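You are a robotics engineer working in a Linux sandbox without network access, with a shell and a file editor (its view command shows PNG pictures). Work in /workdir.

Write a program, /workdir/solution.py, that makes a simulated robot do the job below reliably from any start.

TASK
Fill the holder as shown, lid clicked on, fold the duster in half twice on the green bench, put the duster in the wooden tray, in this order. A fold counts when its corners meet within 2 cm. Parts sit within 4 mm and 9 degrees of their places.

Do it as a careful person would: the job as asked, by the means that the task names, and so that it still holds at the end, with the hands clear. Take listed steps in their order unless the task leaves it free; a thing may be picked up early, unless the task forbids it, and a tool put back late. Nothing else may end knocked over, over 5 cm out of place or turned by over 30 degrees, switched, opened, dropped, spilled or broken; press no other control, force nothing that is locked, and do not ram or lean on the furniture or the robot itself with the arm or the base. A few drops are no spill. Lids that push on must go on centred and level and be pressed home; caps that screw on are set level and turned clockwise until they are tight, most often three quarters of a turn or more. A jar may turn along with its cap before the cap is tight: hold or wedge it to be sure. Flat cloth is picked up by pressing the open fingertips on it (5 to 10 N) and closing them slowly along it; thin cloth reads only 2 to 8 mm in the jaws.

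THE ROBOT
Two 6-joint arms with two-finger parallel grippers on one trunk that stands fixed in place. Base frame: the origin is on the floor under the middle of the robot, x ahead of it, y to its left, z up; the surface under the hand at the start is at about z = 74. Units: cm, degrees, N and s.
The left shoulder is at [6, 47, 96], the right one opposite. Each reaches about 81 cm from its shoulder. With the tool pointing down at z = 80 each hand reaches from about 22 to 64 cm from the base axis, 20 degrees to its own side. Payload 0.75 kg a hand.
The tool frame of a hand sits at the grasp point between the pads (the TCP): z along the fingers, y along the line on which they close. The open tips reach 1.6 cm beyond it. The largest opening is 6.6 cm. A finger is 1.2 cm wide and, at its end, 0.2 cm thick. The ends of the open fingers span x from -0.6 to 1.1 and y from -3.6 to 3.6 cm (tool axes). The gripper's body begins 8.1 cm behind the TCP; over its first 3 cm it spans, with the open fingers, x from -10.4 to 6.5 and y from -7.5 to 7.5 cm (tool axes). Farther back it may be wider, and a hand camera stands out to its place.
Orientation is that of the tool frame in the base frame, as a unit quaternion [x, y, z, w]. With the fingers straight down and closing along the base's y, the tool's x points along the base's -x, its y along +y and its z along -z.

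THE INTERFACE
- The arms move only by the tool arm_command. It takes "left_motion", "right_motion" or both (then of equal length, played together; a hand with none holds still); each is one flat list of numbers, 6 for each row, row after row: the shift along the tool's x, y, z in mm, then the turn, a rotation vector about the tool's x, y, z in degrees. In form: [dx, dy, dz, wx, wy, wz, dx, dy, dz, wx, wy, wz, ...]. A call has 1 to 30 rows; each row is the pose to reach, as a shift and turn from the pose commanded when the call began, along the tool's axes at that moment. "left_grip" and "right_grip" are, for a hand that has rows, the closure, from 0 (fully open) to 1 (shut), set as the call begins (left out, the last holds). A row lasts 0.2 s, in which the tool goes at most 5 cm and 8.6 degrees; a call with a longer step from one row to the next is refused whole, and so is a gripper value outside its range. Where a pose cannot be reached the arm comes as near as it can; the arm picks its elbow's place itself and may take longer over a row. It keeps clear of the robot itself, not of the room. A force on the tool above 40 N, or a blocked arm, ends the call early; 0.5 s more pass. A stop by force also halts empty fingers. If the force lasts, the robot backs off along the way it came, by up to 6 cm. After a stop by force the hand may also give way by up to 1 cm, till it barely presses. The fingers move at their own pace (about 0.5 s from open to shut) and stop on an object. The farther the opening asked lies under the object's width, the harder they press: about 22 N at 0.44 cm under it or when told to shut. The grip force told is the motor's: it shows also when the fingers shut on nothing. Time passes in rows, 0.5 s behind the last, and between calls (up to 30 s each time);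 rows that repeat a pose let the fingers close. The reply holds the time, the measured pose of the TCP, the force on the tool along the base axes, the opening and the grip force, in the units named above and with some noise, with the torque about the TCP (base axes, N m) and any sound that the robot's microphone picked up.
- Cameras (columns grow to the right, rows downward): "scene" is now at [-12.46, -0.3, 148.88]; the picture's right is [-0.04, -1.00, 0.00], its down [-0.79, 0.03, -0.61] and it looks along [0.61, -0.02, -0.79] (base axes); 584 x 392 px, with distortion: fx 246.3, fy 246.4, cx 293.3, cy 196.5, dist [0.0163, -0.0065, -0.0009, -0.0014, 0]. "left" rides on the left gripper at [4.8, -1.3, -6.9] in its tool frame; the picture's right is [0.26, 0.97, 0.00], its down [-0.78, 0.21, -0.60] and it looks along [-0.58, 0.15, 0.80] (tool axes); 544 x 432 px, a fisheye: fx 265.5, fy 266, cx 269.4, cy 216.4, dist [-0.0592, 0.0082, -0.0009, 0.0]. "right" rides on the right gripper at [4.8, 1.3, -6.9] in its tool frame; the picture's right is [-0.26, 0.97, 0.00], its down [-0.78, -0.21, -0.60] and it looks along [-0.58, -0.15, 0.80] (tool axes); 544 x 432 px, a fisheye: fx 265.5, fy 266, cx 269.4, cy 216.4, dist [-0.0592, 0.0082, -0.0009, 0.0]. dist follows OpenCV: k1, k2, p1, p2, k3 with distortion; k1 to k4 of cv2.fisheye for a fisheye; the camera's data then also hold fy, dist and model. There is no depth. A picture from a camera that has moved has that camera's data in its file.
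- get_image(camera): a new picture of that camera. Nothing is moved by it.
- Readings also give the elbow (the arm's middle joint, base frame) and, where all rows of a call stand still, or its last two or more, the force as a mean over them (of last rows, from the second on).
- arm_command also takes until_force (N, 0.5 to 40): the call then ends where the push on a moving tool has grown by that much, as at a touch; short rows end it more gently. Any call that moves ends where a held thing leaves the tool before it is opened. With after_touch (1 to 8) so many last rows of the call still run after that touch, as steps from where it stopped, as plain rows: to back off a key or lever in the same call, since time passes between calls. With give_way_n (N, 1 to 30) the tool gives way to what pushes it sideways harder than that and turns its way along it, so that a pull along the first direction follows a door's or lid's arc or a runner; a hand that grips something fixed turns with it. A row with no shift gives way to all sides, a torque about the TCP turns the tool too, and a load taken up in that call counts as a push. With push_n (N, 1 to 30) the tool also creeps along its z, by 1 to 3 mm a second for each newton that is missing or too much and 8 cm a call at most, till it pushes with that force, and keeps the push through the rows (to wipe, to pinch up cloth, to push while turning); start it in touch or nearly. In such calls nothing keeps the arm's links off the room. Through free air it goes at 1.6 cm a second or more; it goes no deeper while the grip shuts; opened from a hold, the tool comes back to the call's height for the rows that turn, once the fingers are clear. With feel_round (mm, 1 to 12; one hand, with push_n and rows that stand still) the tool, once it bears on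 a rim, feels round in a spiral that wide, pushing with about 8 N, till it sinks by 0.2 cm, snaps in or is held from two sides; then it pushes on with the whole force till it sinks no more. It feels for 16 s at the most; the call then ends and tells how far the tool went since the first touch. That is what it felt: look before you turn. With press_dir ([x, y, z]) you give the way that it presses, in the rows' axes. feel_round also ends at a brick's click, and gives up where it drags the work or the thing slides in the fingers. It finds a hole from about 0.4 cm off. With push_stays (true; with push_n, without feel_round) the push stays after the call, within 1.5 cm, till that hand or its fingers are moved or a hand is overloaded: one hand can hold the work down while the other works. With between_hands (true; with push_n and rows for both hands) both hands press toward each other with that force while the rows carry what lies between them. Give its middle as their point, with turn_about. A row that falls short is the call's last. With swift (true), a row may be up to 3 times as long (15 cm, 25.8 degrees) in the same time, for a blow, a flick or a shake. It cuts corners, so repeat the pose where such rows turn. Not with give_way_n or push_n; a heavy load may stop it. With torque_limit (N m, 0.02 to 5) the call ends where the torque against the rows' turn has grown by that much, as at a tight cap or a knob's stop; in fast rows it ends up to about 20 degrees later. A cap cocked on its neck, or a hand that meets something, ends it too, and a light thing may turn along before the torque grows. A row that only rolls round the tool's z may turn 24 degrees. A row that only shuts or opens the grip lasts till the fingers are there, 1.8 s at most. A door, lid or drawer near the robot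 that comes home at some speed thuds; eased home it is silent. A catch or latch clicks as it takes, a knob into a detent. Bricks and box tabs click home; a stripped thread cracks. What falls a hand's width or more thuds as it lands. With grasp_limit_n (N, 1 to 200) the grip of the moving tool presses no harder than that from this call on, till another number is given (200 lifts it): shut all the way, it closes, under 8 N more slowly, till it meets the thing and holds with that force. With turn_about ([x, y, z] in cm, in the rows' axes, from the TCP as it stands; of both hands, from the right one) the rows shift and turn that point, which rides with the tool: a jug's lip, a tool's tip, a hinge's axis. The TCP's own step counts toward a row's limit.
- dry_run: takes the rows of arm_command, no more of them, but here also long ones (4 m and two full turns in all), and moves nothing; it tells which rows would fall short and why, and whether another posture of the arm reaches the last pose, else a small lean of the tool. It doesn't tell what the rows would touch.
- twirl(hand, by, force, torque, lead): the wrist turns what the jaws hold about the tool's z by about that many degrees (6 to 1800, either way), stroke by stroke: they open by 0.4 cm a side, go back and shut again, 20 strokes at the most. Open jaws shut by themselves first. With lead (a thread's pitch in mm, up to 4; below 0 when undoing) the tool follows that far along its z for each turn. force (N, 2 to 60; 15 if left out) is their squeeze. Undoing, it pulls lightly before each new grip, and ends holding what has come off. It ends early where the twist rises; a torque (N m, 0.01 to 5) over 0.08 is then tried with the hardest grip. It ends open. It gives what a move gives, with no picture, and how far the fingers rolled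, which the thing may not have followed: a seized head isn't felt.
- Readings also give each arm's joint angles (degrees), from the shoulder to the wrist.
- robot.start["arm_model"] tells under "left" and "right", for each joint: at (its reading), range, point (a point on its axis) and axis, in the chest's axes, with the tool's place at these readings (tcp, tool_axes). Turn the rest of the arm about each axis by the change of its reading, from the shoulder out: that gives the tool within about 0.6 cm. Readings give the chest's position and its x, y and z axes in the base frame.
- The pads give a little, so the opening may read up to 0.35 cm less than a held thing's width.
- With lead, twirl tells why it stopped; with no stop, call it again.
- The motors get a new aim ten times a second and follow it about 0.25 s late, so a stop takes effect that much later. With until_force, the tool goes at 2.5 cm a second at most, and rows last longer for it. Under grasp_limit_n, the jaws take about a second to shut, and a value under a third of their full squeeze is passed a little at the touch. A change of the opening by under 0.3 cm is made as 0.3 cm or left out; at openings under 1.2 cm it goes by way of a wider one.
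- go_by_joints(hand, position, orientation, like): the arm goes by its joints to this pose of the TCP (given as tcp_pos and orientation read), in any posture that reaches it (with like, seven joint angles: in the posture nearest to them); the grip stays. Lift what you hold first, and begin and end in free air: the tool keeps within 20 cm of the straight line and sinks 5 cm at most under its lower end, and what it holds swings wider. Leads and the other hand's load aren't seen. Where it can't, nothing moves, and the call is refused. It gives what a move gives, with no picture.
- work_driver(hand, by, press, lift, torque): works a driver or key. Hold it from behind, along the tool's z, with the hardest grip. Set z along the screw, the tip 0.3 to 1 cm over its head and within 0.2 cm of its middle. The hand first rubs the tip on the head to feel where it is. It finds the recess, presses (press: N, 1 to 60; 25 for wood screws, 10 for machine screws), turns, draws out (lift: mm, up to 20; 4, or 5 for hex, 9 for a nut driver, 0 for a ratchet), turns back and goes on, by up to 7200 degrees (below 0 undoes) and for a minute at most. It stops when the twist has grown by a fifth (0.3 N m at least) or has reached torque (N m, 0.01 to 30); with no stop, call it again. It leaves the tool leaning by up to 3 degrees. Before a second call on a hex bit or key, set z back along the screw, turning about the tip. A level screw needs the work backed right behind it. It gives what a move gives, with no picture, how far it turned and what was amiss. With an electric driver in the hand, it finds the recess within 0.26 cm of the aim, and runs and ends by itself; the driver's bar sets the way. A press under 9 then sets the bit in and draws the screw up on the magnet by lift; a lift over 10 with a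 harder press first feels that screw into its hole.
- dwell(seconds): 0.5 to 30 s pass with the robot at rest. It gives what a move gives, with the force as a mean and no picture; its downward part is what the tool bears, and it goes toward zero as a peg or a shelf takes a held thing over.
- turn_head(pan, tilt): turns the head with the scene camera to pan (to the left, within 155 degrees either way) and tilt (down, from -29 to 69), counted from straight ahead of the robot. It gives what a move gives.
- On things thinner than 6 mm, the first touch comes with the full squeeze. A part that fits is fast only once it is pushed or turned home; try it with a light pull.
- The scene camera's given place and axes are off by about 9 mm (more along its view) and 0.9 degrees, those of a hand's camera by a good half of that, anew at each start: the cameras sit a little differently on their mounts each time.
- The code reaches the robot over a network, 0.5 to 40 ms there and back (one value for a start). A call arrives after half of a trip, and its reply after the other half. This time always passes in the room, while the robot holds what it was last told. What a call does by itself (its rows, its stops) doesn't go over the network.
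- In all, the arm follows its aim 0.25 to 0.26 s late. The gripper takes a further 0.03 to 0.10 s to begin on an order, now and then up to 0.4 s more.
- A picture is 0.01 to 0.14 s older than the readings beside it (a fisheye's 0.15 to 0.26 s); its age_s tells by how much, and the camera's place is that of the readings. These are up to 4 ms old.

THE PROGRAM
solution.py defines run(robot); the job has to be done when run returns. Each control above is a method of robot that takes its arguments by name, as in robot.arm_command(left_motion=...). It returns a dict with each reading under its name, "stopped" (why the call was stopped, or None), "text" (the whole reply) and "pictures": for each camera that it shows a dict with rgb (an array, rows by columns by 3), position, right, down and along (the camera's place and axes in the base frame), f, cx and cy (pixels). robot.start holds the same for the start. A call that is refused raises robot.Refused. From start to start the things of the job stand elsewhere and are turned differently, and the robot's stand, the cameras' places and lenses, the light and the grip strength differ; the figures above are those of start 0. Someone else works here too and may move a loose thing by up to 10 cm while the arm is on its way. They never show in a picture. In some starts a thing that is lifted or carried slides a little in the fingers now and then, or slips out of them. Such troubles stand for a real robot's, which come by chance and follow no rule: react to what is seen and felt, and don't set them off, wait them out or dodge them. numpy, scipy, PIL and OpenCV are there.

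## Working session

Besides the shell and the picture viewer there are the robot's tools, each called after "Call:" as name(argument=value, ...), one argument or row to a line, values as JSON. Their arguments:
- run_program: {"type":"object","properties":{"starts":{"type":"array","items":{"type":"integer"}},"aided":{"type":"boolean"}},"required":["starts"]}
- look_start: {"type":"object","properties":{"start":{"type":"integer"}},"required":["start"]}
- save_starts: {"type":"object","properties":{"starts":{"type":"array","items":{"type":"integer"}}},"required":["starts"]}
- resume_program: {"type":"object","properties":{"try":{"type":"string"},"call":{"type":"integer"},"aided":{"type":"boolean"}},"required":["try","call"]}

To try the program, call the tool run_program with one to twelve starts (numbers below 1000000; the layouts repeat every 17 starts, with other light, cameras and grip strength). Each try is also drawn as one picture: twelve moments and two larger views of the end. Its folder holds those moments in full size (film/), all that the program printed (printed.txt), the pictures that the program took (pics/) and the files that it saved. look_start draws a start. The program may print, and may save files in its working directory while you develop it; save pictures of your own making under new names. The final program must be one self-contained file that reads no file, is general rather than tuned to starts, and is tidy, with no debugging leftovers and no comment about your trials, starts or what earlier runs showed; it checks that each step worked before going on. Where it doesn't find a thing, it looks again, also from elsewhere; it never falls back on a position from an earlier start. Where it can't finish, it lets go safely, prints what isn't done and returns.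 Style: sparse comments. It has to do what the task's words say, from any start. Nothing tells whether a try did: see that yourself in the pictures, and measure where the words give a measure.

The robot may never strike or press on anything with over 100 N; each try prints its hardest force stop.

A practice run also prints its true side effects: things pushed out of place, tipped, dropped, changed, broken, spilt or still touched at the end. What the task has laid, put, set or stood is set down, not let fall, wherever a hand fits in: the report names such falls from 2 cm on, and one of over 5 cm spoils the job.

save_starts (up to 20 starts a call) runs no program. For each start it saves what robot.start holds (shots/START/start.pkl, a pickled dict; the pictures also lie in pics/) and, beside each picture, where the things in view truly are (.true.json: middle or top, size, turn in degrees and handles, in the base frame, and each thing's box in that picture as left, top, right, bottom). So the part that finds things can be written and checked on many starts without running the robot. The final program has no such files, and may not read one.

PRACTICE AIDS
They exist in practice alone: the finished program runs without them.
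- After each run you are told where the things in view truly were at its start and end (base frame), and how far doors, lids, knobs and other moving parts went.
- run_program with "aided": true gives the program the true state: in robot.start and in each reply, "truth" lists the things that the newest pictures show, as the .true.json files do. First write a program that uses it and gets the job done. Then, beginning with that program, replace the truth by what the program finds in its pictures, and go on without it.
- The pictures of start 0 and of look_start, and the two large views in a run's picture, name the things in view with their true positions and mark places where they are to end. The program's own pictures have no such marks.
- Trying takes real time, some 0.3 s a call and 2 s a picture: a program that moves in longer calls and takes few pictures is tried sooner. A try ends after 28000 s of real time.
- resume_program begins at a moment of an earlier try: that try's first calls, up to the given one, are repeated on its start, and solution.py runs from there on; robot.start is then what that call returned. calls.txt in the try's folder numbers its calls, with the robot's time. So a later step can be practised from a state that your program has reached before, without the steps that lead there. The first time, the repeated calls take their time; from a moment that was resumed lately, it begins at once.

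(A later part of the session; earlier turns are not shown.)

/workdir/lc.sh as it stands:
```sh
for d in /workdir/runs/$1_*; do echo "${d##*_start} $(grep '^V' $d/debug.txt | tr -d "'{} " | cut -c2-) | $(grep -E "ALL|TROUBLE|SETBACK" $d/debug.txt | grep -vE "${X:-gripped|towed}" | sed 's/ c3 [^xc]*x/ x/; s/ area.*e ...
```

Call:
run_program(
  starts=[13,14,4,8,9,3,47,38,42,37,12,34],
  aided=true,
)

```text
start 13: the program ran to its end; ended at 240 s after 114 calls; force stops 1, the hardest at 40 N; side effects: none; picture: runs/100_start13/film.png
truly, at the start (base frame, cm): polish tin middle [45.0, 33.1, 76.1], turned -153.0 degrees; lemon oil bottle middle [44.9, 61.3, 78.7], turned 135.0 degrees; round wax brush middle [48.6, 40.9, 79.6], turned -35.0 degrees; pale filler stick middle [49.1, 54.9, 77.1], turned -142.0 degrees; dark filler stick middle [36.3, 27.8, 77.1], turned -67.0 degrees; red lid middle [33.7, 49.2, 74.6], turned 39.0 degrees; duster middle [43.5, 4.9, 74.0], its own corners [[26.9, 23.7, 74.1], [25.1, -10.6, 74.1], [59.2, -13.1, 74.1], [61.0, 21.2, 74.1]], 100% lying open; green bench top [65.0, 7.0, 74.0], turned -90.0 degrees; wooden tray top [48.6, -33.5, 74.5], turned -78.0 degrees; wooden tray middle [48.6, -33.5, 75.5], turned -78.0 degrees
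truly, at the end (base frame, cm): polish tin middle [45.0, 33.1, 76.1], turned -153.0 degrees; lemon oil bottle middle [44.9, 61.3, 78.7], turned 135.0 degrees; round wax brush middle [48.6, 40.9, 79.6], turned -35.0 degrees; pale filler stick middle [49.1, 54.9, 77.1], turned -142.0 degrees; dark filler stick middle [36.3, 27.8, 77.1], turned -67.0 degrees; red lid middle [33.7, 49.2, 74.6], turned 39.0 degrees; duster middle [49.1, -31.3, 74.8], its own corners [[57.5, -22.2, 74.6], [54.8, -21.6, 74.6], [53.1, -20.5, 75.1], [57.5, -23.9, 74.7]], 29% lying open; green bench top [65.0, 7.0, 74.0], turned -90.0 degrees; wooden tray top [48.6, -33.5, 74.5], turned -78.0 degrees; wooden tray middle [48.6, -33.5, 75.5], turned -78.0 degrees

start 14: the program ran to its end; ended at 186 s after 82 calls; force stops 0; side effects: none; picture: runs/100_start14/film.png
truly, at the start (base frame, cm): polish tin middle [42.9, 17.9, 76.1], turned -173.0 degrees; lemon oil bottle middle [39.8, 43.7, 78.7], turned 147.0 degrees; round wax brush middle [44.9, 34.7, 79.6], turned -68.0 degrees; pale filler stick middle [45.1, 24.0, 77.1], turned -115.0 degrees; dark filler stick middle [28.2, 32.2, 77.1], turned -125.0 degrees; red lid middle [37.4, 34.0, 74.6], turned -174.0 degrees; duster middle [47.0, -3.1, 74.0], its own corners [[29.7, 14.9, 74.1], [29.4, -19.5, 74.1], [63.5, -20.3, 74.1], [63.8, 14.0, 74.1]], 100% lying open; green bench top [65.0, -3.0, 74.0], turned -90.0 degrees; wooden tray top [44.2, -36.3, 74.5], turned -78.0 degrees
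truly, at the end (base frame, cm): polish tin middle [42.9, 17.9, 76.1], turned -173.0 degrees; lemon oil bottle middle [39.8, 43.7, 78.7], turned 147.0 degrees; round wax brush middle [44.9, 34.7, 79.6], turned -68.0 degrees; pale filler stick middle [45.1, 24.0, 77.1], turned -115.0 degrees; dark filler stick middle [28.2, 32.2, 77.1], turned -125.0 degrees; red lid middle [37.4, 34.0, 74.6], turned -174.0 degrees; duster middle [36.4, -10.7, 74.7], its own corners [[29.1, -1.5, 74.1], [28.8, -2.8, 74.4], [28.3, -3.2, 74.2], [28.4, -2.7, 74.2]], 27% lying open; green bench top [65.0, -3.0, 74.0], turned -90.0 degrees; wooden tray top [44.2, -36.3, 74.5], turned -78.0 degrees; wooden tray middle [44.2, -36.3, 75.5], turned -78.0 degrees
TROUBLE the duster does not lie inside the tray

start 4: the program ran to its end; ended at 204 s after 100 calls; force stops 0; side effects: none; picture: runs/100_start4/film.png
truly, at the start (base frame, cm): polish tin middle [45.1, 20.2, 76.1], turned 174.0 degrees; lemon oil bottle middle [28.2, 36.7, 78.7], turned 114.0 degrees; round wax brush middle [55.0, 48.4, 79.6], turned 48.0 degrees; pale filler stick middle [42.3, 38.7, 77.1], turned -110.0 degrees; dark filler stick middle [47.3, 27.7, 77.1], turned 65.0 degrees; red lid middle [36.2, 23.6, 74.6], turned 104.0 degrees; duster middle [43.7, -6.0, 74.0], its own corners [[26.7, 12.4, 74.1], [25.7, -22.0, 74.1], [59.9, -23.5, 74.1], [60.7, 10.7, 74.1]], 100% lying open; green bench top [65.0, -3.0, 74.0], turned -90.0 degrees; wooden tray top [55.1, -39.1, 74.5], turned -94.0 degrees
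truly, at the end (base frame, cm): polish tin middle [45.1, 20.2, 76.1], turned 174.0 degrees; lemon oil bottle middle [28.2, 36.7, 78.7], turned 114.0 degrees; round wax brush middle [55.0, 48.4, 79.6], turned 48.0 degrees; pale filler stick middle [42.3, 38.7, 77.1], turned -110.0 degrees; dark filler stick middle [47.3, 27.7, 77.1], turned 65.0 degrees; red lid middle [36.2, 23.6, 74.6], turned 104.0 degrees; duster middle [55.5, -34.9, 75.7], its own corners [[59.7, -31.3, 74.6], [64.0, -30.6, 74.7], [65.7, -28.0, 76.5], [62.8, -27.8, 77.4]], 25% lying open; green bench top [65.0, -3.0, 74.0], turned -90.0 degrees; wooden tray top [55.1, -39.1, 74.5], turned -94.0 degrees; wooden tray middle [55.1, -39.1, 75.5], turned -94.0 degrees
TROUBLE the duster does not lie inside the tray

start 8: the program ran to its end; ended at 181 s after 87 calls; force stops 0; side effects: none; picture: runs/100_start8/film.png
truly, at the start (base frame, cm): polish tin middle [40.7, 20.7, 76.1], turned -104.0 degrees; lemon oil bottle middle [41.3, 39.5, 78.7], turned -97.0 degrees; round wax brush middle [49.6, 29.5, 79.6], turned 103.0 degrees; pale filler stick middle [37.8, 32.3, 77.1], turned 117.0 degrees; dark filler stick middle [56.9, 46.0, 77.1], turned -82.0 degrees; red lid middle [29.5, 40.2, 74.6], turned 76.0 degrees; duster middle [47.6, -4.9, 74.0], its own corners [[30.5, 13.4, 74.1], [29.7, -20.9, 74.1], [63.8, -22.4, 74.1], [64.6, 11.8, 74.1]], 100% lying open; green bench top [65.0, -3.0, 74.0], turned -90.0 degrees; wooden tray top [55.9, -43.3, 74.5], turned -63.0 degrees
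truly, at the end (base frame, cm): polish tin middle [40.7, 20.7, 76.1], turned -104.0 degrees; lemon oil bottle middle [41.3, 39.5, 78.7], turned -97.0 degrees; round wax brush middle [49.6, 29.5, 79.6], turned 103.0 degrees; pale filler stick middle [37.8, 32.3, 77.1], turned 117.0 degrees; dark filler stick middle [56.9, 46.0, 77.1], turned -82.0 degrees; red lid middle [29.5, 40.2, 74.6], turned 76.0 degrees; duster middle [55.8, -41.2, 75.2], its own corners [[57.6, -30.3, 74.6], [59.9, -30.8, 74.8], [59.6, -30.4, 74.7], [59.9, -30.3, 74.6]], 26% lying open; green bench top [65.0, -3.0, 74.0], turned -90.0 degrees; wooden tray top [55.9, -43.3, 74.5], turned -63.0 degrees; wooden tray middle [55.9, -43.3, 75.5], turned -63.0 degrees

start 9: the program ran to its end; ended at 189 s after 90 calls; force stops 0; side effects: none; picture: runs/100_start9/film.png
truly, at the start (base frame, cm): polish tin middle [40.1, 29.4, 76.1], turned 36.0 degrees; lemon oil bottle middle [41.5, 17.8, 78.7], turned 180.0 degrees; round wax brush middle [41.0, 39.8, 79.6], turned -85.0 degrees; pale filler stick middle [32.5, 30.5, 77.1], turned -55.0 degrees; dark filler stick middle [47.7, 43.1, 77.1], turned 42.0 degrees; red lid middle [41.7, 47.8, 74.6], turned 80.0 degrees; duster middle [44.3, -3.4, 74.0], its own corners [[25.5, 13.2, 74.1], [28.0, -21.1, 74.1], [62.2, -19.3, 74.1], [59.7, 15.0, 74.1]], 100% lying open; green bench top [65.0, -3.0, 74.0], turned -90.0 degrees; wooden tray top [55.9, -44.2, 74.5], turned -75.0 degrees
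truly, at the end (base frame, cm): polish tin middle [40.1, 29.4, 76.1], turned 36.0 degrees; lemon oil bottle middle [41.5, 17.8, 78.7], turned 180.0 degrees; round wax brush middle [41.0, 39.8, 79.6], turned -85.0 degrees; pale filler stick middle [32.5, 30.5, 77.1], turned -55.0 degrees; dark filler stick middle [47.7, 43.1, 77.1], turned 42.0 degrees; red lid middle [41.7, 47.8, 74.6], turned 80.0 degrees; duster middle [35.9, -5.4, 74.8], its own corners [[27.9, 2.7, 74.1], [30.4, 4.6, 74.1], [27.9, 3.1, 74.2], [27.8, 2.3, 74.1]], 27% lying open; green bench top [65.0, -3.0, 74.0], turned -90.0 degrees; wooden tray top [55.9, -44.2, 74.5], turned -75.0 degrees; wooden tray middle [55.9, -44.2, 75.5], turned -75.0 degrees
TROUBLE the duster does not lie inside the tray

start 3: the program ran to its end; ended at 188 s after 94 calls; force stops 0; side effects: none; picture: runs/100_start3/film.png
truly, at the start (base frame, cm): polish tin middle [36.4, 29.0, 76.1], turned -5.0 degrees; lemon oil bottle middle [26.7, 48.6, 78.7], turned 24.0 degrees; round wax brush middle [24.7, 40.5, 79.6], turned -137.0 degrees; pale filler stick middle [30.2, 33.5, 77.1], turned -83.0 degrees; dark filler stick middle [39.6, 57.8, 77.1], turned -53.0 degrees; red lid middle [27.3, 26.4, 74.6], turned 106.0 degrees; duster middle [39.9, 1.3, 74.0], its own corners [[20.8, 17.4, 74.1], [24.1, -16.8, 74.1], [58.1, -14.1, 74.1], [54.8, 20.0, 74.1]], 100% lying open; green bench top [60.0, 2.0, 74.0], turned -90.0 degrees; wooden tray middle [47.4, -35.8, 75.5], turned -75.0 degrees
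truly, at the end (base frame, cm): polish tin middle [36.4, 29.0, 76.1], turned -5.0 degrees; lemon oil bottle middle [26.7, 48.6, 78.7], turned 24.0 degrees; round wax brush middle [24.7, 40.5, 79.6], turned -137.0 degrees; pale filler stick middle [30.2, 33.5, 77.1], turned -83.0 degrees; dark filler stick middle [39.6, 57.8, 77.1], turned -53.0 degrees; red lid middle [27.3, 26.4, 74.6], turned 106.0 degrees; duster middle [47.6, -33.8, 74.9], its own corners [[52.9, -25.2, 74.6], [55.7, -25.0, 74.7], [55.1, -22.9, 74.6], [50.6, -24.0, 74.6]], 30% lying open; green bench top [60.0, 2.0, 74.0], turned -90.0 degrees; wooden tray top [47.4, -35.8, 74.5], turned -75.0 degrees; wooden tray middle [47.4, -35.8, 75.5], turned -75.0 degrees

start 47: the program ran to its end; ended at 188 s after 90 calls; force stops 0; side effects: none; picture: runs/100_start47/film.png
truly, at the start (base frame, cm): polish tin middle [45.0, 33.1, 76.1], turned -153.0 degrees; lemon oil bottle middle [44.9, 61.2, 78.7], turned 135.0 degrees; round wax brush middle [48.6, 40.9, 79.6], turned -35.0 degrees; pale filler stick middle [49.1, 54.9, 77.1], turned -142.0 degrees; dark filler stick middle [36.3, 27.8, 77.1], turned -67.0 degrees; red lid middle [33.7, 49.2, 74.6], turned 39.0 degrees; duster middle [43.5, 4.9, 74.0], its own corners [[26.9, 23.7, 74.1], [25.1, -10.6, 74.1], [59.2, -13.1, 74.1], [61.0, 21.2, 74.1]], 100% lying open; green bench top [65.0, 7.0, 74.0], turned -90.0 degrees; wooden tray top [48.5, -33.5, 74.5], turned -78.0 degrees; wooden tray middle [48.5, -33.5, 75.5], turned -78.0 degrees
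truly, at the end (base frame, cm): polish tin middle [45.0, 33.1, 76.1], turned -153.0 degrees; lemon oil bottle middle [44.9, 61.2, 78.7], turned 135.0 degrees; round wax brush middle [48.6, 40.9, 79.6], turned -35.0 degrees; pale filler stick middle [49.1, 54.9, 77.1], turned -142.0 degrees; dark filler stick middle [36.3, 27.8, 77.1], turned -67.0 degrees; red lid middle [33.7, 49.2, 74.6], turned 39.0 degrees; duster middle [49.1, -32.0, 75.1], its own corners [[55.6, -22.4, 74.6], [56.2, -24.8, 74.9], [55.8, -22.8, 74.8], [56.7, -22.9, 74.7]], 27% lying open; green bench top [65.0, 7.0, 74.0], turned -90.0 degrees; wooden tray top [48.5, -33.5, 74.5], turned -78.0 degrees; wooden tray middle [48.5, -33.5, 75.5], turned -78.0 degrees

start 38: the program ran to its end; ended at 186 s after 91 calls; force stops 0; side effects: none; picture: runs/100_start38/film.png
truly, at the start (base frame, cm): polish tin middle [45.1, 20.2, 76.1], turned 174.0 degrees; lemon oil bottle middle [28.3, 36.7, 78.7], turned 114.0 degrees; round wax brush middle [55.0, 48.4, 79.6], turned 48.0 degrees; pale filler stick middle [42.3, 38.7, 77.1], turned -110.0 degrees; dark filler stick middle [47.3, 27.7, 77.1], turned 65.0 degrees; red lid middle [36.2, 23.6, 74.6], turned 104.0 degrees; duster middle [43.7, -6.0, 74.0], its own corners [[26.7, 12.4, 74.1], [25.7, -22.0, 74.1], [59.9, -23.6, 74.1], [60.7, 10.7, 74.1]], 100% lying open; green bench top [65.0, -3.0, 74.0], turned -90.0 degrees; wooden tray top [55.1, -39.1, 74.5], turned -94.0 degrees
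truly, at the end (base frame, cm): polish tin middle [45.1, 20.2, 76.1], turned 174.0 degrees; lemon oil bottle middle [28.3, 36.7, 78.7], turned 114.0 degrees; round wax brush middle [55.0, 48.4, 79.6], turned 48.0 degrees; pale filler stick middle [42.3, 38.7, 77.1], turned -110.0 degrees; dark filler stick middle [47.3, 27.7, 77.1], turned 65.0 degrees; red lid middle [36.2, 23.6, 74.6], turned 104.0 degrees; duster middle [55.0, -35.9, 74.9], its own corners [[64.8, -29.1, 74.6], [63.5, -29.4, 74.9], [63.2, -28.1, 74.7], [63.7, -28.3, 74.7]], 28% lying open; green bench top [65.0, -3.0, 74.0], turned -90.0 degrees; wooden tray top [55.1, -39.1, 74.5], turned -94.0 degrees; wooden tray middle [55.1, -39.1, 75.5], turned -94.0 degrees

start 42: the program ran to its end; ended at 187 s after 88 calls; force stops 0; side effects: none; picture: runs/100_start42/film.png
truly, at the start (base frame, cm): polish tin middle [40.7, 20.7, 76.1], turned -104.0 degrees; lemon oil bottle middle [41.3, 39.5, 78.7], turned -97.0 degrees; round wax brush middle [49.6, 29.5, 79.6], turned 103.0 degrees; pale filler stick middle [37.8, 32.3, 77.1], turned 117.0 degrees; dark filler stick middle [56.9, 46.0, 77.1], turned -82.0 degrees; red lid middle [29.5, 40.2, 74.6], turned 76.0 degrees; duster middle [47.6, -4.9, 74.0], its own corners [[30.5, 13.4, 74.1], [29.7, -20.9, 74.1], [63.8, -22.4, 74.1], [64.6, 11.9, 74.1]], 100% lying open; green bench top [65.0, -3.0, 74.0], turned -90.0 degrees; wooden tray top [55.9, -43.3, 74.5], turned -63.0 degrees
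truly, at the end (base frame, cm): polish tin middle [40.7, 20.7, 76.1], turned -104.0 degrees; lemon oil bottle middle [41.3, 39.5, 78.7], turned -97.0 degrees; round wax brush middle [49.6, 29.5, 79.6], turned 103.0 degrees; pale filler stick middle [37.8, 32.3, 77.1], turned 117.0 degrees; dark filler stick middle [56.9, 46.0, 77.1], turned -82.0 degrees; red lid middle [29.5, 40.2, 74.6], turned 76.0 degrees; duster middle [54.6, -40.1, 74.9], its own corners [[59.9, -29.1, 74.6], [58.5, -30.3, 74.9], [57.5, -29.1, 75.1], [58.5, -29.9, 74.7]], 27% lying open; green bench top [65.0, -3.0, 74.0], turned -90.0 degrees; wooden tray top [55.9, -43.3, 74.5], turned -63.0 degrees; wooden tray middle [55.9, -43.3, 75.5], turned -63.0 degrees

start 37: the program ran to its end; ended at 191 s after 90 calls; force stops 0; side effects: none; picture: runs/100_start37/film.png
truly, at the start (base frame, cm): polish tin middle [36.4, 29.0, 76.1], turned -5.0 degrees; lemon oil bottle middle [26.7, 48.6, 78.7], turned 24.0 degrees; round wax brush middle [24.7, 40.5, 79.6], turned -137.0 degrees; pale filler stick middle [30.2, 33.5, 77.1], turned -83.0 degrees; dark filler stick middle [39.6, 57.8, 77.1], turned -53.0 degrees; red lid middle [27.3, 26.4, 74.6], turned 106.0 degrees; duster middle [39.9, 1.3, 74.0], its own corners [[20.8, 17.4, 74.1], [24.0, -16.8, 74.1], [58.1, -14.2, 74.1], [54.8, 20.0, 74.1]], 100% lying open; green bench top [60.0, 2.0, 74.0], turned -90.0 degrees; wooden tray top [47.4, -35.8, 74.5], turned -75.0 degrees
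truly, at the end (base frame, cm): polish tin middle [36.4, 29.0, 76.1], turned -5.0 degrees; lemon oil bottle middle [26.7, 48.6, 78.7], turned 24.0 degrees; round wax brush middle [24.7, 40.5, 79.6], turned -137.0 degrees; pale filler stick middle [30.2, 33.5, 77.1], turned -83.0 degrees; dark filler stick middle [39.6, 57.8, 77.1], turned -53.0 degrees; red lid middle [27.3, 26.4, 74.6], turned 106.0 degrees; duster middle [47.8, -33.7, 74.8], its own corners [[55.1, -24.2, 74.6], [54.2, -24.7, 74.9], [54.2, -24.5, 74.8], [54.5, -24.4, 74.7]], 26% lying open; green bench top [60.0, 2.0, 74.0], turned -90.0 degrees; wooden tray top [47.4, -35.8, 74.5], turned -75.0 degrees; wooden tray middle [47.4, -35.8, 75.5], turned -75.0 degrees

start 12: the program ran to its end; ended at 316 s after 154 calls; force stops 1, the hardest at 40 N; side effects: none; picture: runs/100_start12/film.png
truly, at the start (base frame, cm): polish tin middle [27.4, 36.7, 76.1], turned -134.0 degrees; lemon oil bottle middle [26.7, 26.8, 78.7], turned 75.0 degrees; round wax brush middle [38.6, 44.1, 79.6], turned 120.0 degrees; pale filler stick middle [32.4, 51.0, 77.1], turned -79.0 degrees; dark filler stick middle [37.2, 35.7, 77.1], turned 15.0 degrees; red lid middle [31.7, 19.6, 74.6], turned 16.0 degrees; duster middle [40.2, -0.9, 74.0], its own corners [[23.2, 17.5, 74.1], [22.2, -16.9, 74.1], [56.4, -18.5, 74.1], [57.2, 15.8, 74.1]], 100% lying open; green bench top [60.0, -3.0, 74.0], turned -90.0 degrees; wooden tray top [51.3, -44.4, 74.5], turned -96.0 degrees
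truly, at the end (base frame, cm): polish tin middle [27.4, 36.7, 76.1], turned -134.0 degrees; lemon oil bottle middle [26.7, 26.8, 78.7], turned 75.0 degrees; round wax brush middle [38.6, 44.1, 79.6], turned 120.0 degrees; pale filler stick middle [32.4, 51.0, 77.1], turned -79.0 degrees; dark filler stick middle [37.2, 35.7, 77.1], turned 15.0 degrees; red lid middle [31.7, 19.6, 74.6], turned 16.0 degrees; duster middle [52.5, -41.8, 75.4], its own corners [[63.8, -38.7, 74.6], [62.0, -34.6, 74.6], [54.0, -30.2, 78.4], [58.4, -33.6, 74.7]], 29% lying open; green bench top [60.0, -3.0, 74.0], turned -90.0 degrees; wooden tray top [51.3, -44.4, 74.5], turned -96.0 degrees; wooden tray middle [51.3, -44.4, 75.5], turned -96.0 degrees
TROUBLE the folded duster lies where the hand can't draw it into the tray

start 34: the program ran to its end; ended at 195 s after 97 calls; force stops 0; side effects: none; picture: runs/100_start34/film.png
truly, at the start (base frame, cm): polish tin middle [42.6, 28.0, 76.1], turned -127.0 degrees; lemon oil bottle middle [49.0, 45.1, 78.7], turned 162.0 degrees; round wax brush middle [49.6, 22.2, 79.6], turned -173.0 degrees; pale filler stick middle [43.6, 42.2, 77.1], turned 76.0 degrees; dark filler stick middle [29.1, 27.3, 77.1], turned -91.0 degrees; red lid middle [39.0, 18.1, 74.6], turned 103.0 degrees; duster middle [49.1, -3.8, 74.0], its own corners [[31.6, 14.1, 74.1], [31.5, -20.2, 74.1], [65.7, -21.0, 74.1], [65.8, 13.4, 74.1]], 100% lying open; green bench top [65.0, -3.0, 74.0], turned -90.0 degrees; wooden tray top [45.5, -36.4, 74.5], turned -105.0 degrees; leaflet middle [80.7, 25.6, 87.3], turned -107.0 degrees
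truly, at the end (base frame, cm): polish tin middle [42.6, 28.0, 76.1], turned -127.0 degrees; lemon oil bottle middle [49.0, 45.1, 78.7], turned 162.0 degrees; round wax brush middle [49.6, 22.2, 79.6], turned -173.0 degrees; pale filler stick middle [43.6, 42.2, 77.1], turned 76.0 degrees; dark filler stick middle [29.1, 27.3, 77.1], turned -91.0 degrees; red lid middle [39.0, 18.1, 74.6], turned 103.0 degrees; duster middle [47.3, -35.3, 75.3], its own corners [[55.1, -29.1, 74.6], [56.0, -29.8, 75.0], [58.1, -30.8, 74.6], [57.4, -30.3, 74.6]], 25% lying open; green bench top [65.0, -3.0, 74.0], turned -90.0 degrees; wooden tray top [45.5, -36.4, 74.5], turned -105.0 degrees; wooden tray middle [45.5, -36.4, 75.5], turned -105.0 degrees
```

```bash
cd /workdir && sh lc.sh 100 | sed 's/,stow:.//' | sort -k2
```

```text
12 ls:0.2,rs:0.5,wide:3.7 |  SETBACK the duster is not in both hands| SETBACK the duster is not in both hands|H x -1.4 -1.8 -2.7 y 5.1 5.5 -4.4 z 2.6 2.6 -1.3 ALL 10.7 w 0.3|x 3.6 2.6 0.8 y 6.7 6.2 -5.3 ALL 12.3|x 5.3 1.1 -3.5 y 5.2 3.6 -4.3 z -0.1 -0.1 3.7 ALL 13.5|TROUBLE the folded duster lies where the hand can't draw it into the tray|
37 ls:0.2,rs:0.5,wide:3.7 | H x 0 -2.4 -1.3 y -1.3 -1.3 -1.0 z -0.8 0.2 -0.2 ALL 2.7 w 0.16|x 0 -0.8 -0.6 y 0.5 -0.2 -0.1 ALL 1.1|x -0.1 0.2 0.1 y 0.6 -0.3 -0.3 ALL 1.1|
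34 ls:0.2,rs:0.5,wide:3.7 | H x 0.1 -2.0 -0.1 y -4.9 -3.6 -1.0 z -0.6 -0.5 -0.2 ALL 4.9 w 0.16|x -0.3 -1.6 -0.4 y -3.4 -1.4 1.2 ALL 4.6|x -0.5 -0.1 0.3 y -2.5 -1.5 0.8 ALL 3.4|
8 ls:0.2,rs:0.5,wide:3.7 | H x 0.6 -3.5 -2.1 y -2.8 -1.1 -1.2 z -1.2 0.6 -0.1 ALL 4.8 w 0.17|x -1.2 0.1 -0.4 y -2.4 0.1 0 ALL 2.8|x -1.1 0.4 0 y -2.0 -0.2 -0.3 ALL 2.4|
47 ls:0.2,rs:0.5,wide:3.7 | H x 1.4 -3.4 -2.3 y -1.4 -1.0 0.1 z -0.7 0.7 1.4 ALL 5.0 w 0.2|x -0.9 -0.1 -0.2 y -1.3 -0.9 -1.0 ALL 1.6|x -0.6 1.8 -0.2 y -1.0 -0.7 -0.9 ALL 2.5|
4 ls:0.2,rs:0.5,wide:3.7 | H x 3.6 -3.4 0.6 y -6.5 -0.1 2.1 z -1.1 0.7 -0.1 ALL 9.7 w 0.16|x 2.5 -0.1 -0.1 y -5.8 0.7 3.5 ALL 9.7|x 3.9 2.6 -0.3 y -2.5 1.6 2.9 z -2.8 -2.7 -0.9 ALL 7.1| SETBACK the duster's corner is not to be seen|x 3.9 2.6 -0.3 y -2.5 1.6 2.9 z -2.8 -2.7 -0.9 ALL 7.1|TROUBLE the duster does not lie inside the tray|
13 ls:0.25,rs:0.5 |  SETBACK the duster is not in both hands|H x 0.2 -1.1 -1.3 y 0.3 -2.7 -4.4 z -0.9 -2.4 -3.8 ALL 6.0 w 0.17|x -1.8 -2.7 -4.1 y 0.3 -2.2 -3.4 ALL 5.3|x -1.7 -2.7 -4.1 y 0.3 -2.3 -3.8 ALL 5.6|
9 ls:0.25,rs:0.5 | H x 0.1 -2.4 -0.3 y 0.3 1.7 -0.5 z 0 3.0 0 ALL 4.3 w 0.18|x 0.1 2.6 0.1 y 0.4 2.3 0.8 ALL 3.5| SETBACK the right hand can't reach [45.3 -7.6 76.6]|x 0.1 2.6 0.1 y 0.4 2.3 0.8 ALL 3.5| SETBACK the right hand can't reach [45.2 -7.6 76.6]|x 0.1 2.6 0.1 y 0.4 2.3 0.8 ALL 3.5|TROUBLE the duster does not lie inside the tray|
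38 ls:0.25,rs:0.5 | H x 0.3 -2.4 -2.0 y 0.6 -1.0 -1.4 z 0.5 0.7 -0.1 ALL 3.1 w 0.19|x 0.7 0.6 -0.1 y 1.1 0.4 0 ALL 1.4|x 0.7 1.1 -0.1 y 1.2 -0.1 -0.5 ALL 1.9|
14 ls:0.25,rs:0.5 | H x 0.4 -1.6 -0.8 y 0.5 -0.9 -1.2 z 0.3 0.6 0 ALL 2.5 w 0.17|x 0.7 0.4 -0.1 y 1.2 -0.1 -0.5 ALL 1.9| SETBACK the duster's corner is not to be seen|x 0.7 0.4 -0.1 y 1.2 -0.1 -0.5 ALL 1.9| SETBACK the duster's corner is not to be seen|x 0.7 0.4 -0.1 y 1.2 -0.1 -0.5 ALL 1.9|TROUBLE the duster does not lie inside the tray|
3 ls:0.25,rs:0.5 | H x 1.3 -1.2 1.3 y 0.1 4.2 3.8 z 0.8 2.6 0.8 ALL 5.1 w 0.16|x 1.8 2.0 0.4 y 1.1 4.8 4.7 ALL 5.2|x 1.7 2.1 -0.1 y 2.0 4.7 4.6 ALL 5.2|
42 ls:0.25,rs:0.5 | H x 1.6 -2.9 -2.9 y 1.1 -1.7 -2.2 z -0.4 -0.6 -1.6 ALL 5.7 w 0.21|x -0.1 -1.4 -2.0 y 1.5 -0.1 -0.5 ALL 2.8|x -0.2 0.4 -1.1 y 1.6 -0.2 -0.6 ALL 2.5|
```

```bash
cd /workdir && for i in 2 3 4 5 6 7 8 9 10 11 12 16 17 18 19 20 21 22 25 26 29 30; do echo "--- e$i"; grep -vE "^\s*$|SNAP|GAPS|print" src/e$i.py | grep -E "bear|grip\(|^[A-Z, ]+=|^def|push" | cut -c1-150 | head -7; done
```

```text
--- e2
def exp(lab, L, R, rig):
            rig.grip(arm, opening)
            rig.push(arm, force, 5); t2 = tilt(arm); f2 = arm.force
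            rig.push(arm, force, 10, **{arm.side + '_grip': 1.0}, grasp_limit_n=lim)
            if arm.width > 0.05: rig.push(arm, force, 5, **{arm.side + '_grip': 1 - opening / 6.6})
--- e3
def exp(lab, L, R, rig):
            if arm.pose.p[2] > 85: rig.grip(arm, 4.0); lab.cell.travel(arm, g.shifted(3 * UP), floor=84)
            rig.push(arm, 6, 4); t2 = tilt(arm); f2 = arm.force
            rig.push(arm, 6, 3, **{arm.side + '_grip': 1 - 2.8 / 6.6}, grasp_limit_n=30)
            rig.push(arm, 6, 3, **{arm.side + '_grip': 1 - 4 / 6.6})
--- e4
def exp(lab, L, R, rig):
        F = np.array(r[arm.side + '_wrist_force']); M = np.array(r[arm.side + '_wrist_torque'])
        rig.grip(arm, 4.0); lab.cell.travel(arm, g.shifted(3 * UP), floor=84)
--- e5
def fold1(lab, L, R, rig, cy=-2):
    RL = lab.reach(L, [pl, pl + 18 * UP, ends(52, 17, 1), ends(32, 0, 1)], yaw - 180); RR = lab.reach(R, [pr, pr + 18 * UP, ends(52, 17, -1), ends(32,
def fold2(lab, L, R, rig):
    P = lambda y, z: np.array([p[0] - 1, p[1] + y, BENCH + z])
    rig.grip(R, 3.3); lab.move({R: [R.pose.shifted(8 * UP)]}); lab.snap('clear', ('right',))
def exp(lab, L, R, rig):
--- e6
def measure(lab, arm, pair, out):
def trial(lab, L, R, rig, offs, opening, force=7, limit=30):
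        rig.grip(arm, opening); lab.cell.travel(arm, fingertips(spot + 9 * UP, Rm), floor=84)
        lab.bear(arm, spot, Rm, force); info[arm] = (np.array(c), out, u)
def exp(lab, L, R, rig):
--- e7
def exp(lab, L, R, rig):
--- e8
def exp(lab, L, R, rig):
--- e9
def exp(lab, L, R, rig):
--- e10
def exp(lab, L, R, rig):
--- e11
def exp(lab, L, R, rig):
    C = f.survey()
    rig.grip(L, OPEN); cell.travel(L, fingertips(np.array([mid[0] - 3, mid[1] + 19, BENCH + 2]), downward(-90, 10)))
    rig.grip(R, 5.0); cell.travel(R, fingertips(mid, Rm) @ Pose(-11 * UP), floor=84)
    T = cell.tray.pose; yaw = heading(T.R[:, 0]); yaw += 90 * round((-90 - yaw) / 90); land = standing(*T.p[:2], yaw)
--- e12
def exp(lab, L, R, rig):
    T = cell.tray.pose; yaw = heading(T.R[:, 0]); yaw += 90 * round((-90 - yaw) / 90); land = standing(*T.p[:2], yaw)
    LEN = 13.0
--- e16
def exp(lab, L, R, rig):
    rig.grip(L, 3.3); rig.go(L, L.pose.shifted(8 * UP), L.pose.shifted(10 * UP + 7 * LEFT)); cell.park(L)
def tow_test(f, cell, R, rig, h0, high=7):
    T = cell.tray.pose; yaw = heading(T.R[:, 0]); yaw += 90 * round((-90 - yaw) / 90); land = standing(*T.p[:2], yaw)
    LEN = 14.0
def tow2(f, cell, R, rig, packet, high=7.0, handle=8.0):
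    T = cell.tray.pose
--- e17
def exp(lab, L, R, rig):
--- e18
def G(f, tag, cams=('scene',)):
def exp(lab, L, R, rig):
    for arm in f.arms: f.bear(arm, tools[arm])
    rig.grip(f.arms, 0, grasp_limit_n=30)
    rig.grip(near, 5.0)
    rig.grip(near, 0)
    rig.grip(f.arms, 3.3); f.withdraw(); G(f, 'end')
--- e19
def G(f, tag, cams=('scene',)):
def exp(lab, L, R, rig):
    for arm in f.arms: f.bear(arm, tools[arm])
    rig.grip(f.arms, 0, grasp_limit_n=30)
    rig.grip(near, 6.0)
    rig.grip(near, 0)
    rig.grip(f.arms, 3.3); f.withdraw(); G(f, 'end')
--- e20
def exp(lab, L, R, rig):
--- e21
def scoop(f, arm, rim, inward, Rm, W=5.0, out=0.5, follow=1.0):
    rig.grip(arm, W)
    rig.go(arm, tool.shifted(2.5 * UP)); f.bear(arm, tool, 7); G(f, 'borne', (arm.side,))
    rig.grip(arm, 0)
def exp(lab, L, R, rig):
    C = f.survey()
    rig.grip(L, 5.0); cell.travel(L, fingertips(C[:2].mean(0) + 2 * inward, Rm) @ LOOKOUT, floor=84)
--- e22
def exp(lab, L, R, rig):
    E = lab.cell.holder.pose.p[0] - 31
--- e25
DEPTH, WIDE, YAW = 2.4, 6.6, 0
def squeeze(lab, f):
    R = downward(yaw, 0)
    rig.grip(arm, WIDE)
    f.bear(arm, tool)
    rig.grip(arm, 0, grasp_limit_n=30)
def exp(lab, L, R, rig):
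--- e26
def lay(lab, f, yaw, far=10.0, back=10.0, high=24.0):
    R = downward(d - 180, 0)
    rig.grip(arm, 5.0)
def exp(lab, L, R, rig):
--- e29
def exp(lab, L, R, rig):
    rig.grip(t.arms, 3.3); H(t.f, 'open')
--- e30
def exp(lab, L, R, rig):
    rig.grip(L, 3.0); H(f, 'open', ('left',))
    rig.go(L, tools[L].shifted(6.5 * UP)); rig.grip(L, 4.5)
    rig.grip(L, 0, grasp_limit_n=30); H(f, 'pinched', ('left', 'right'))
```

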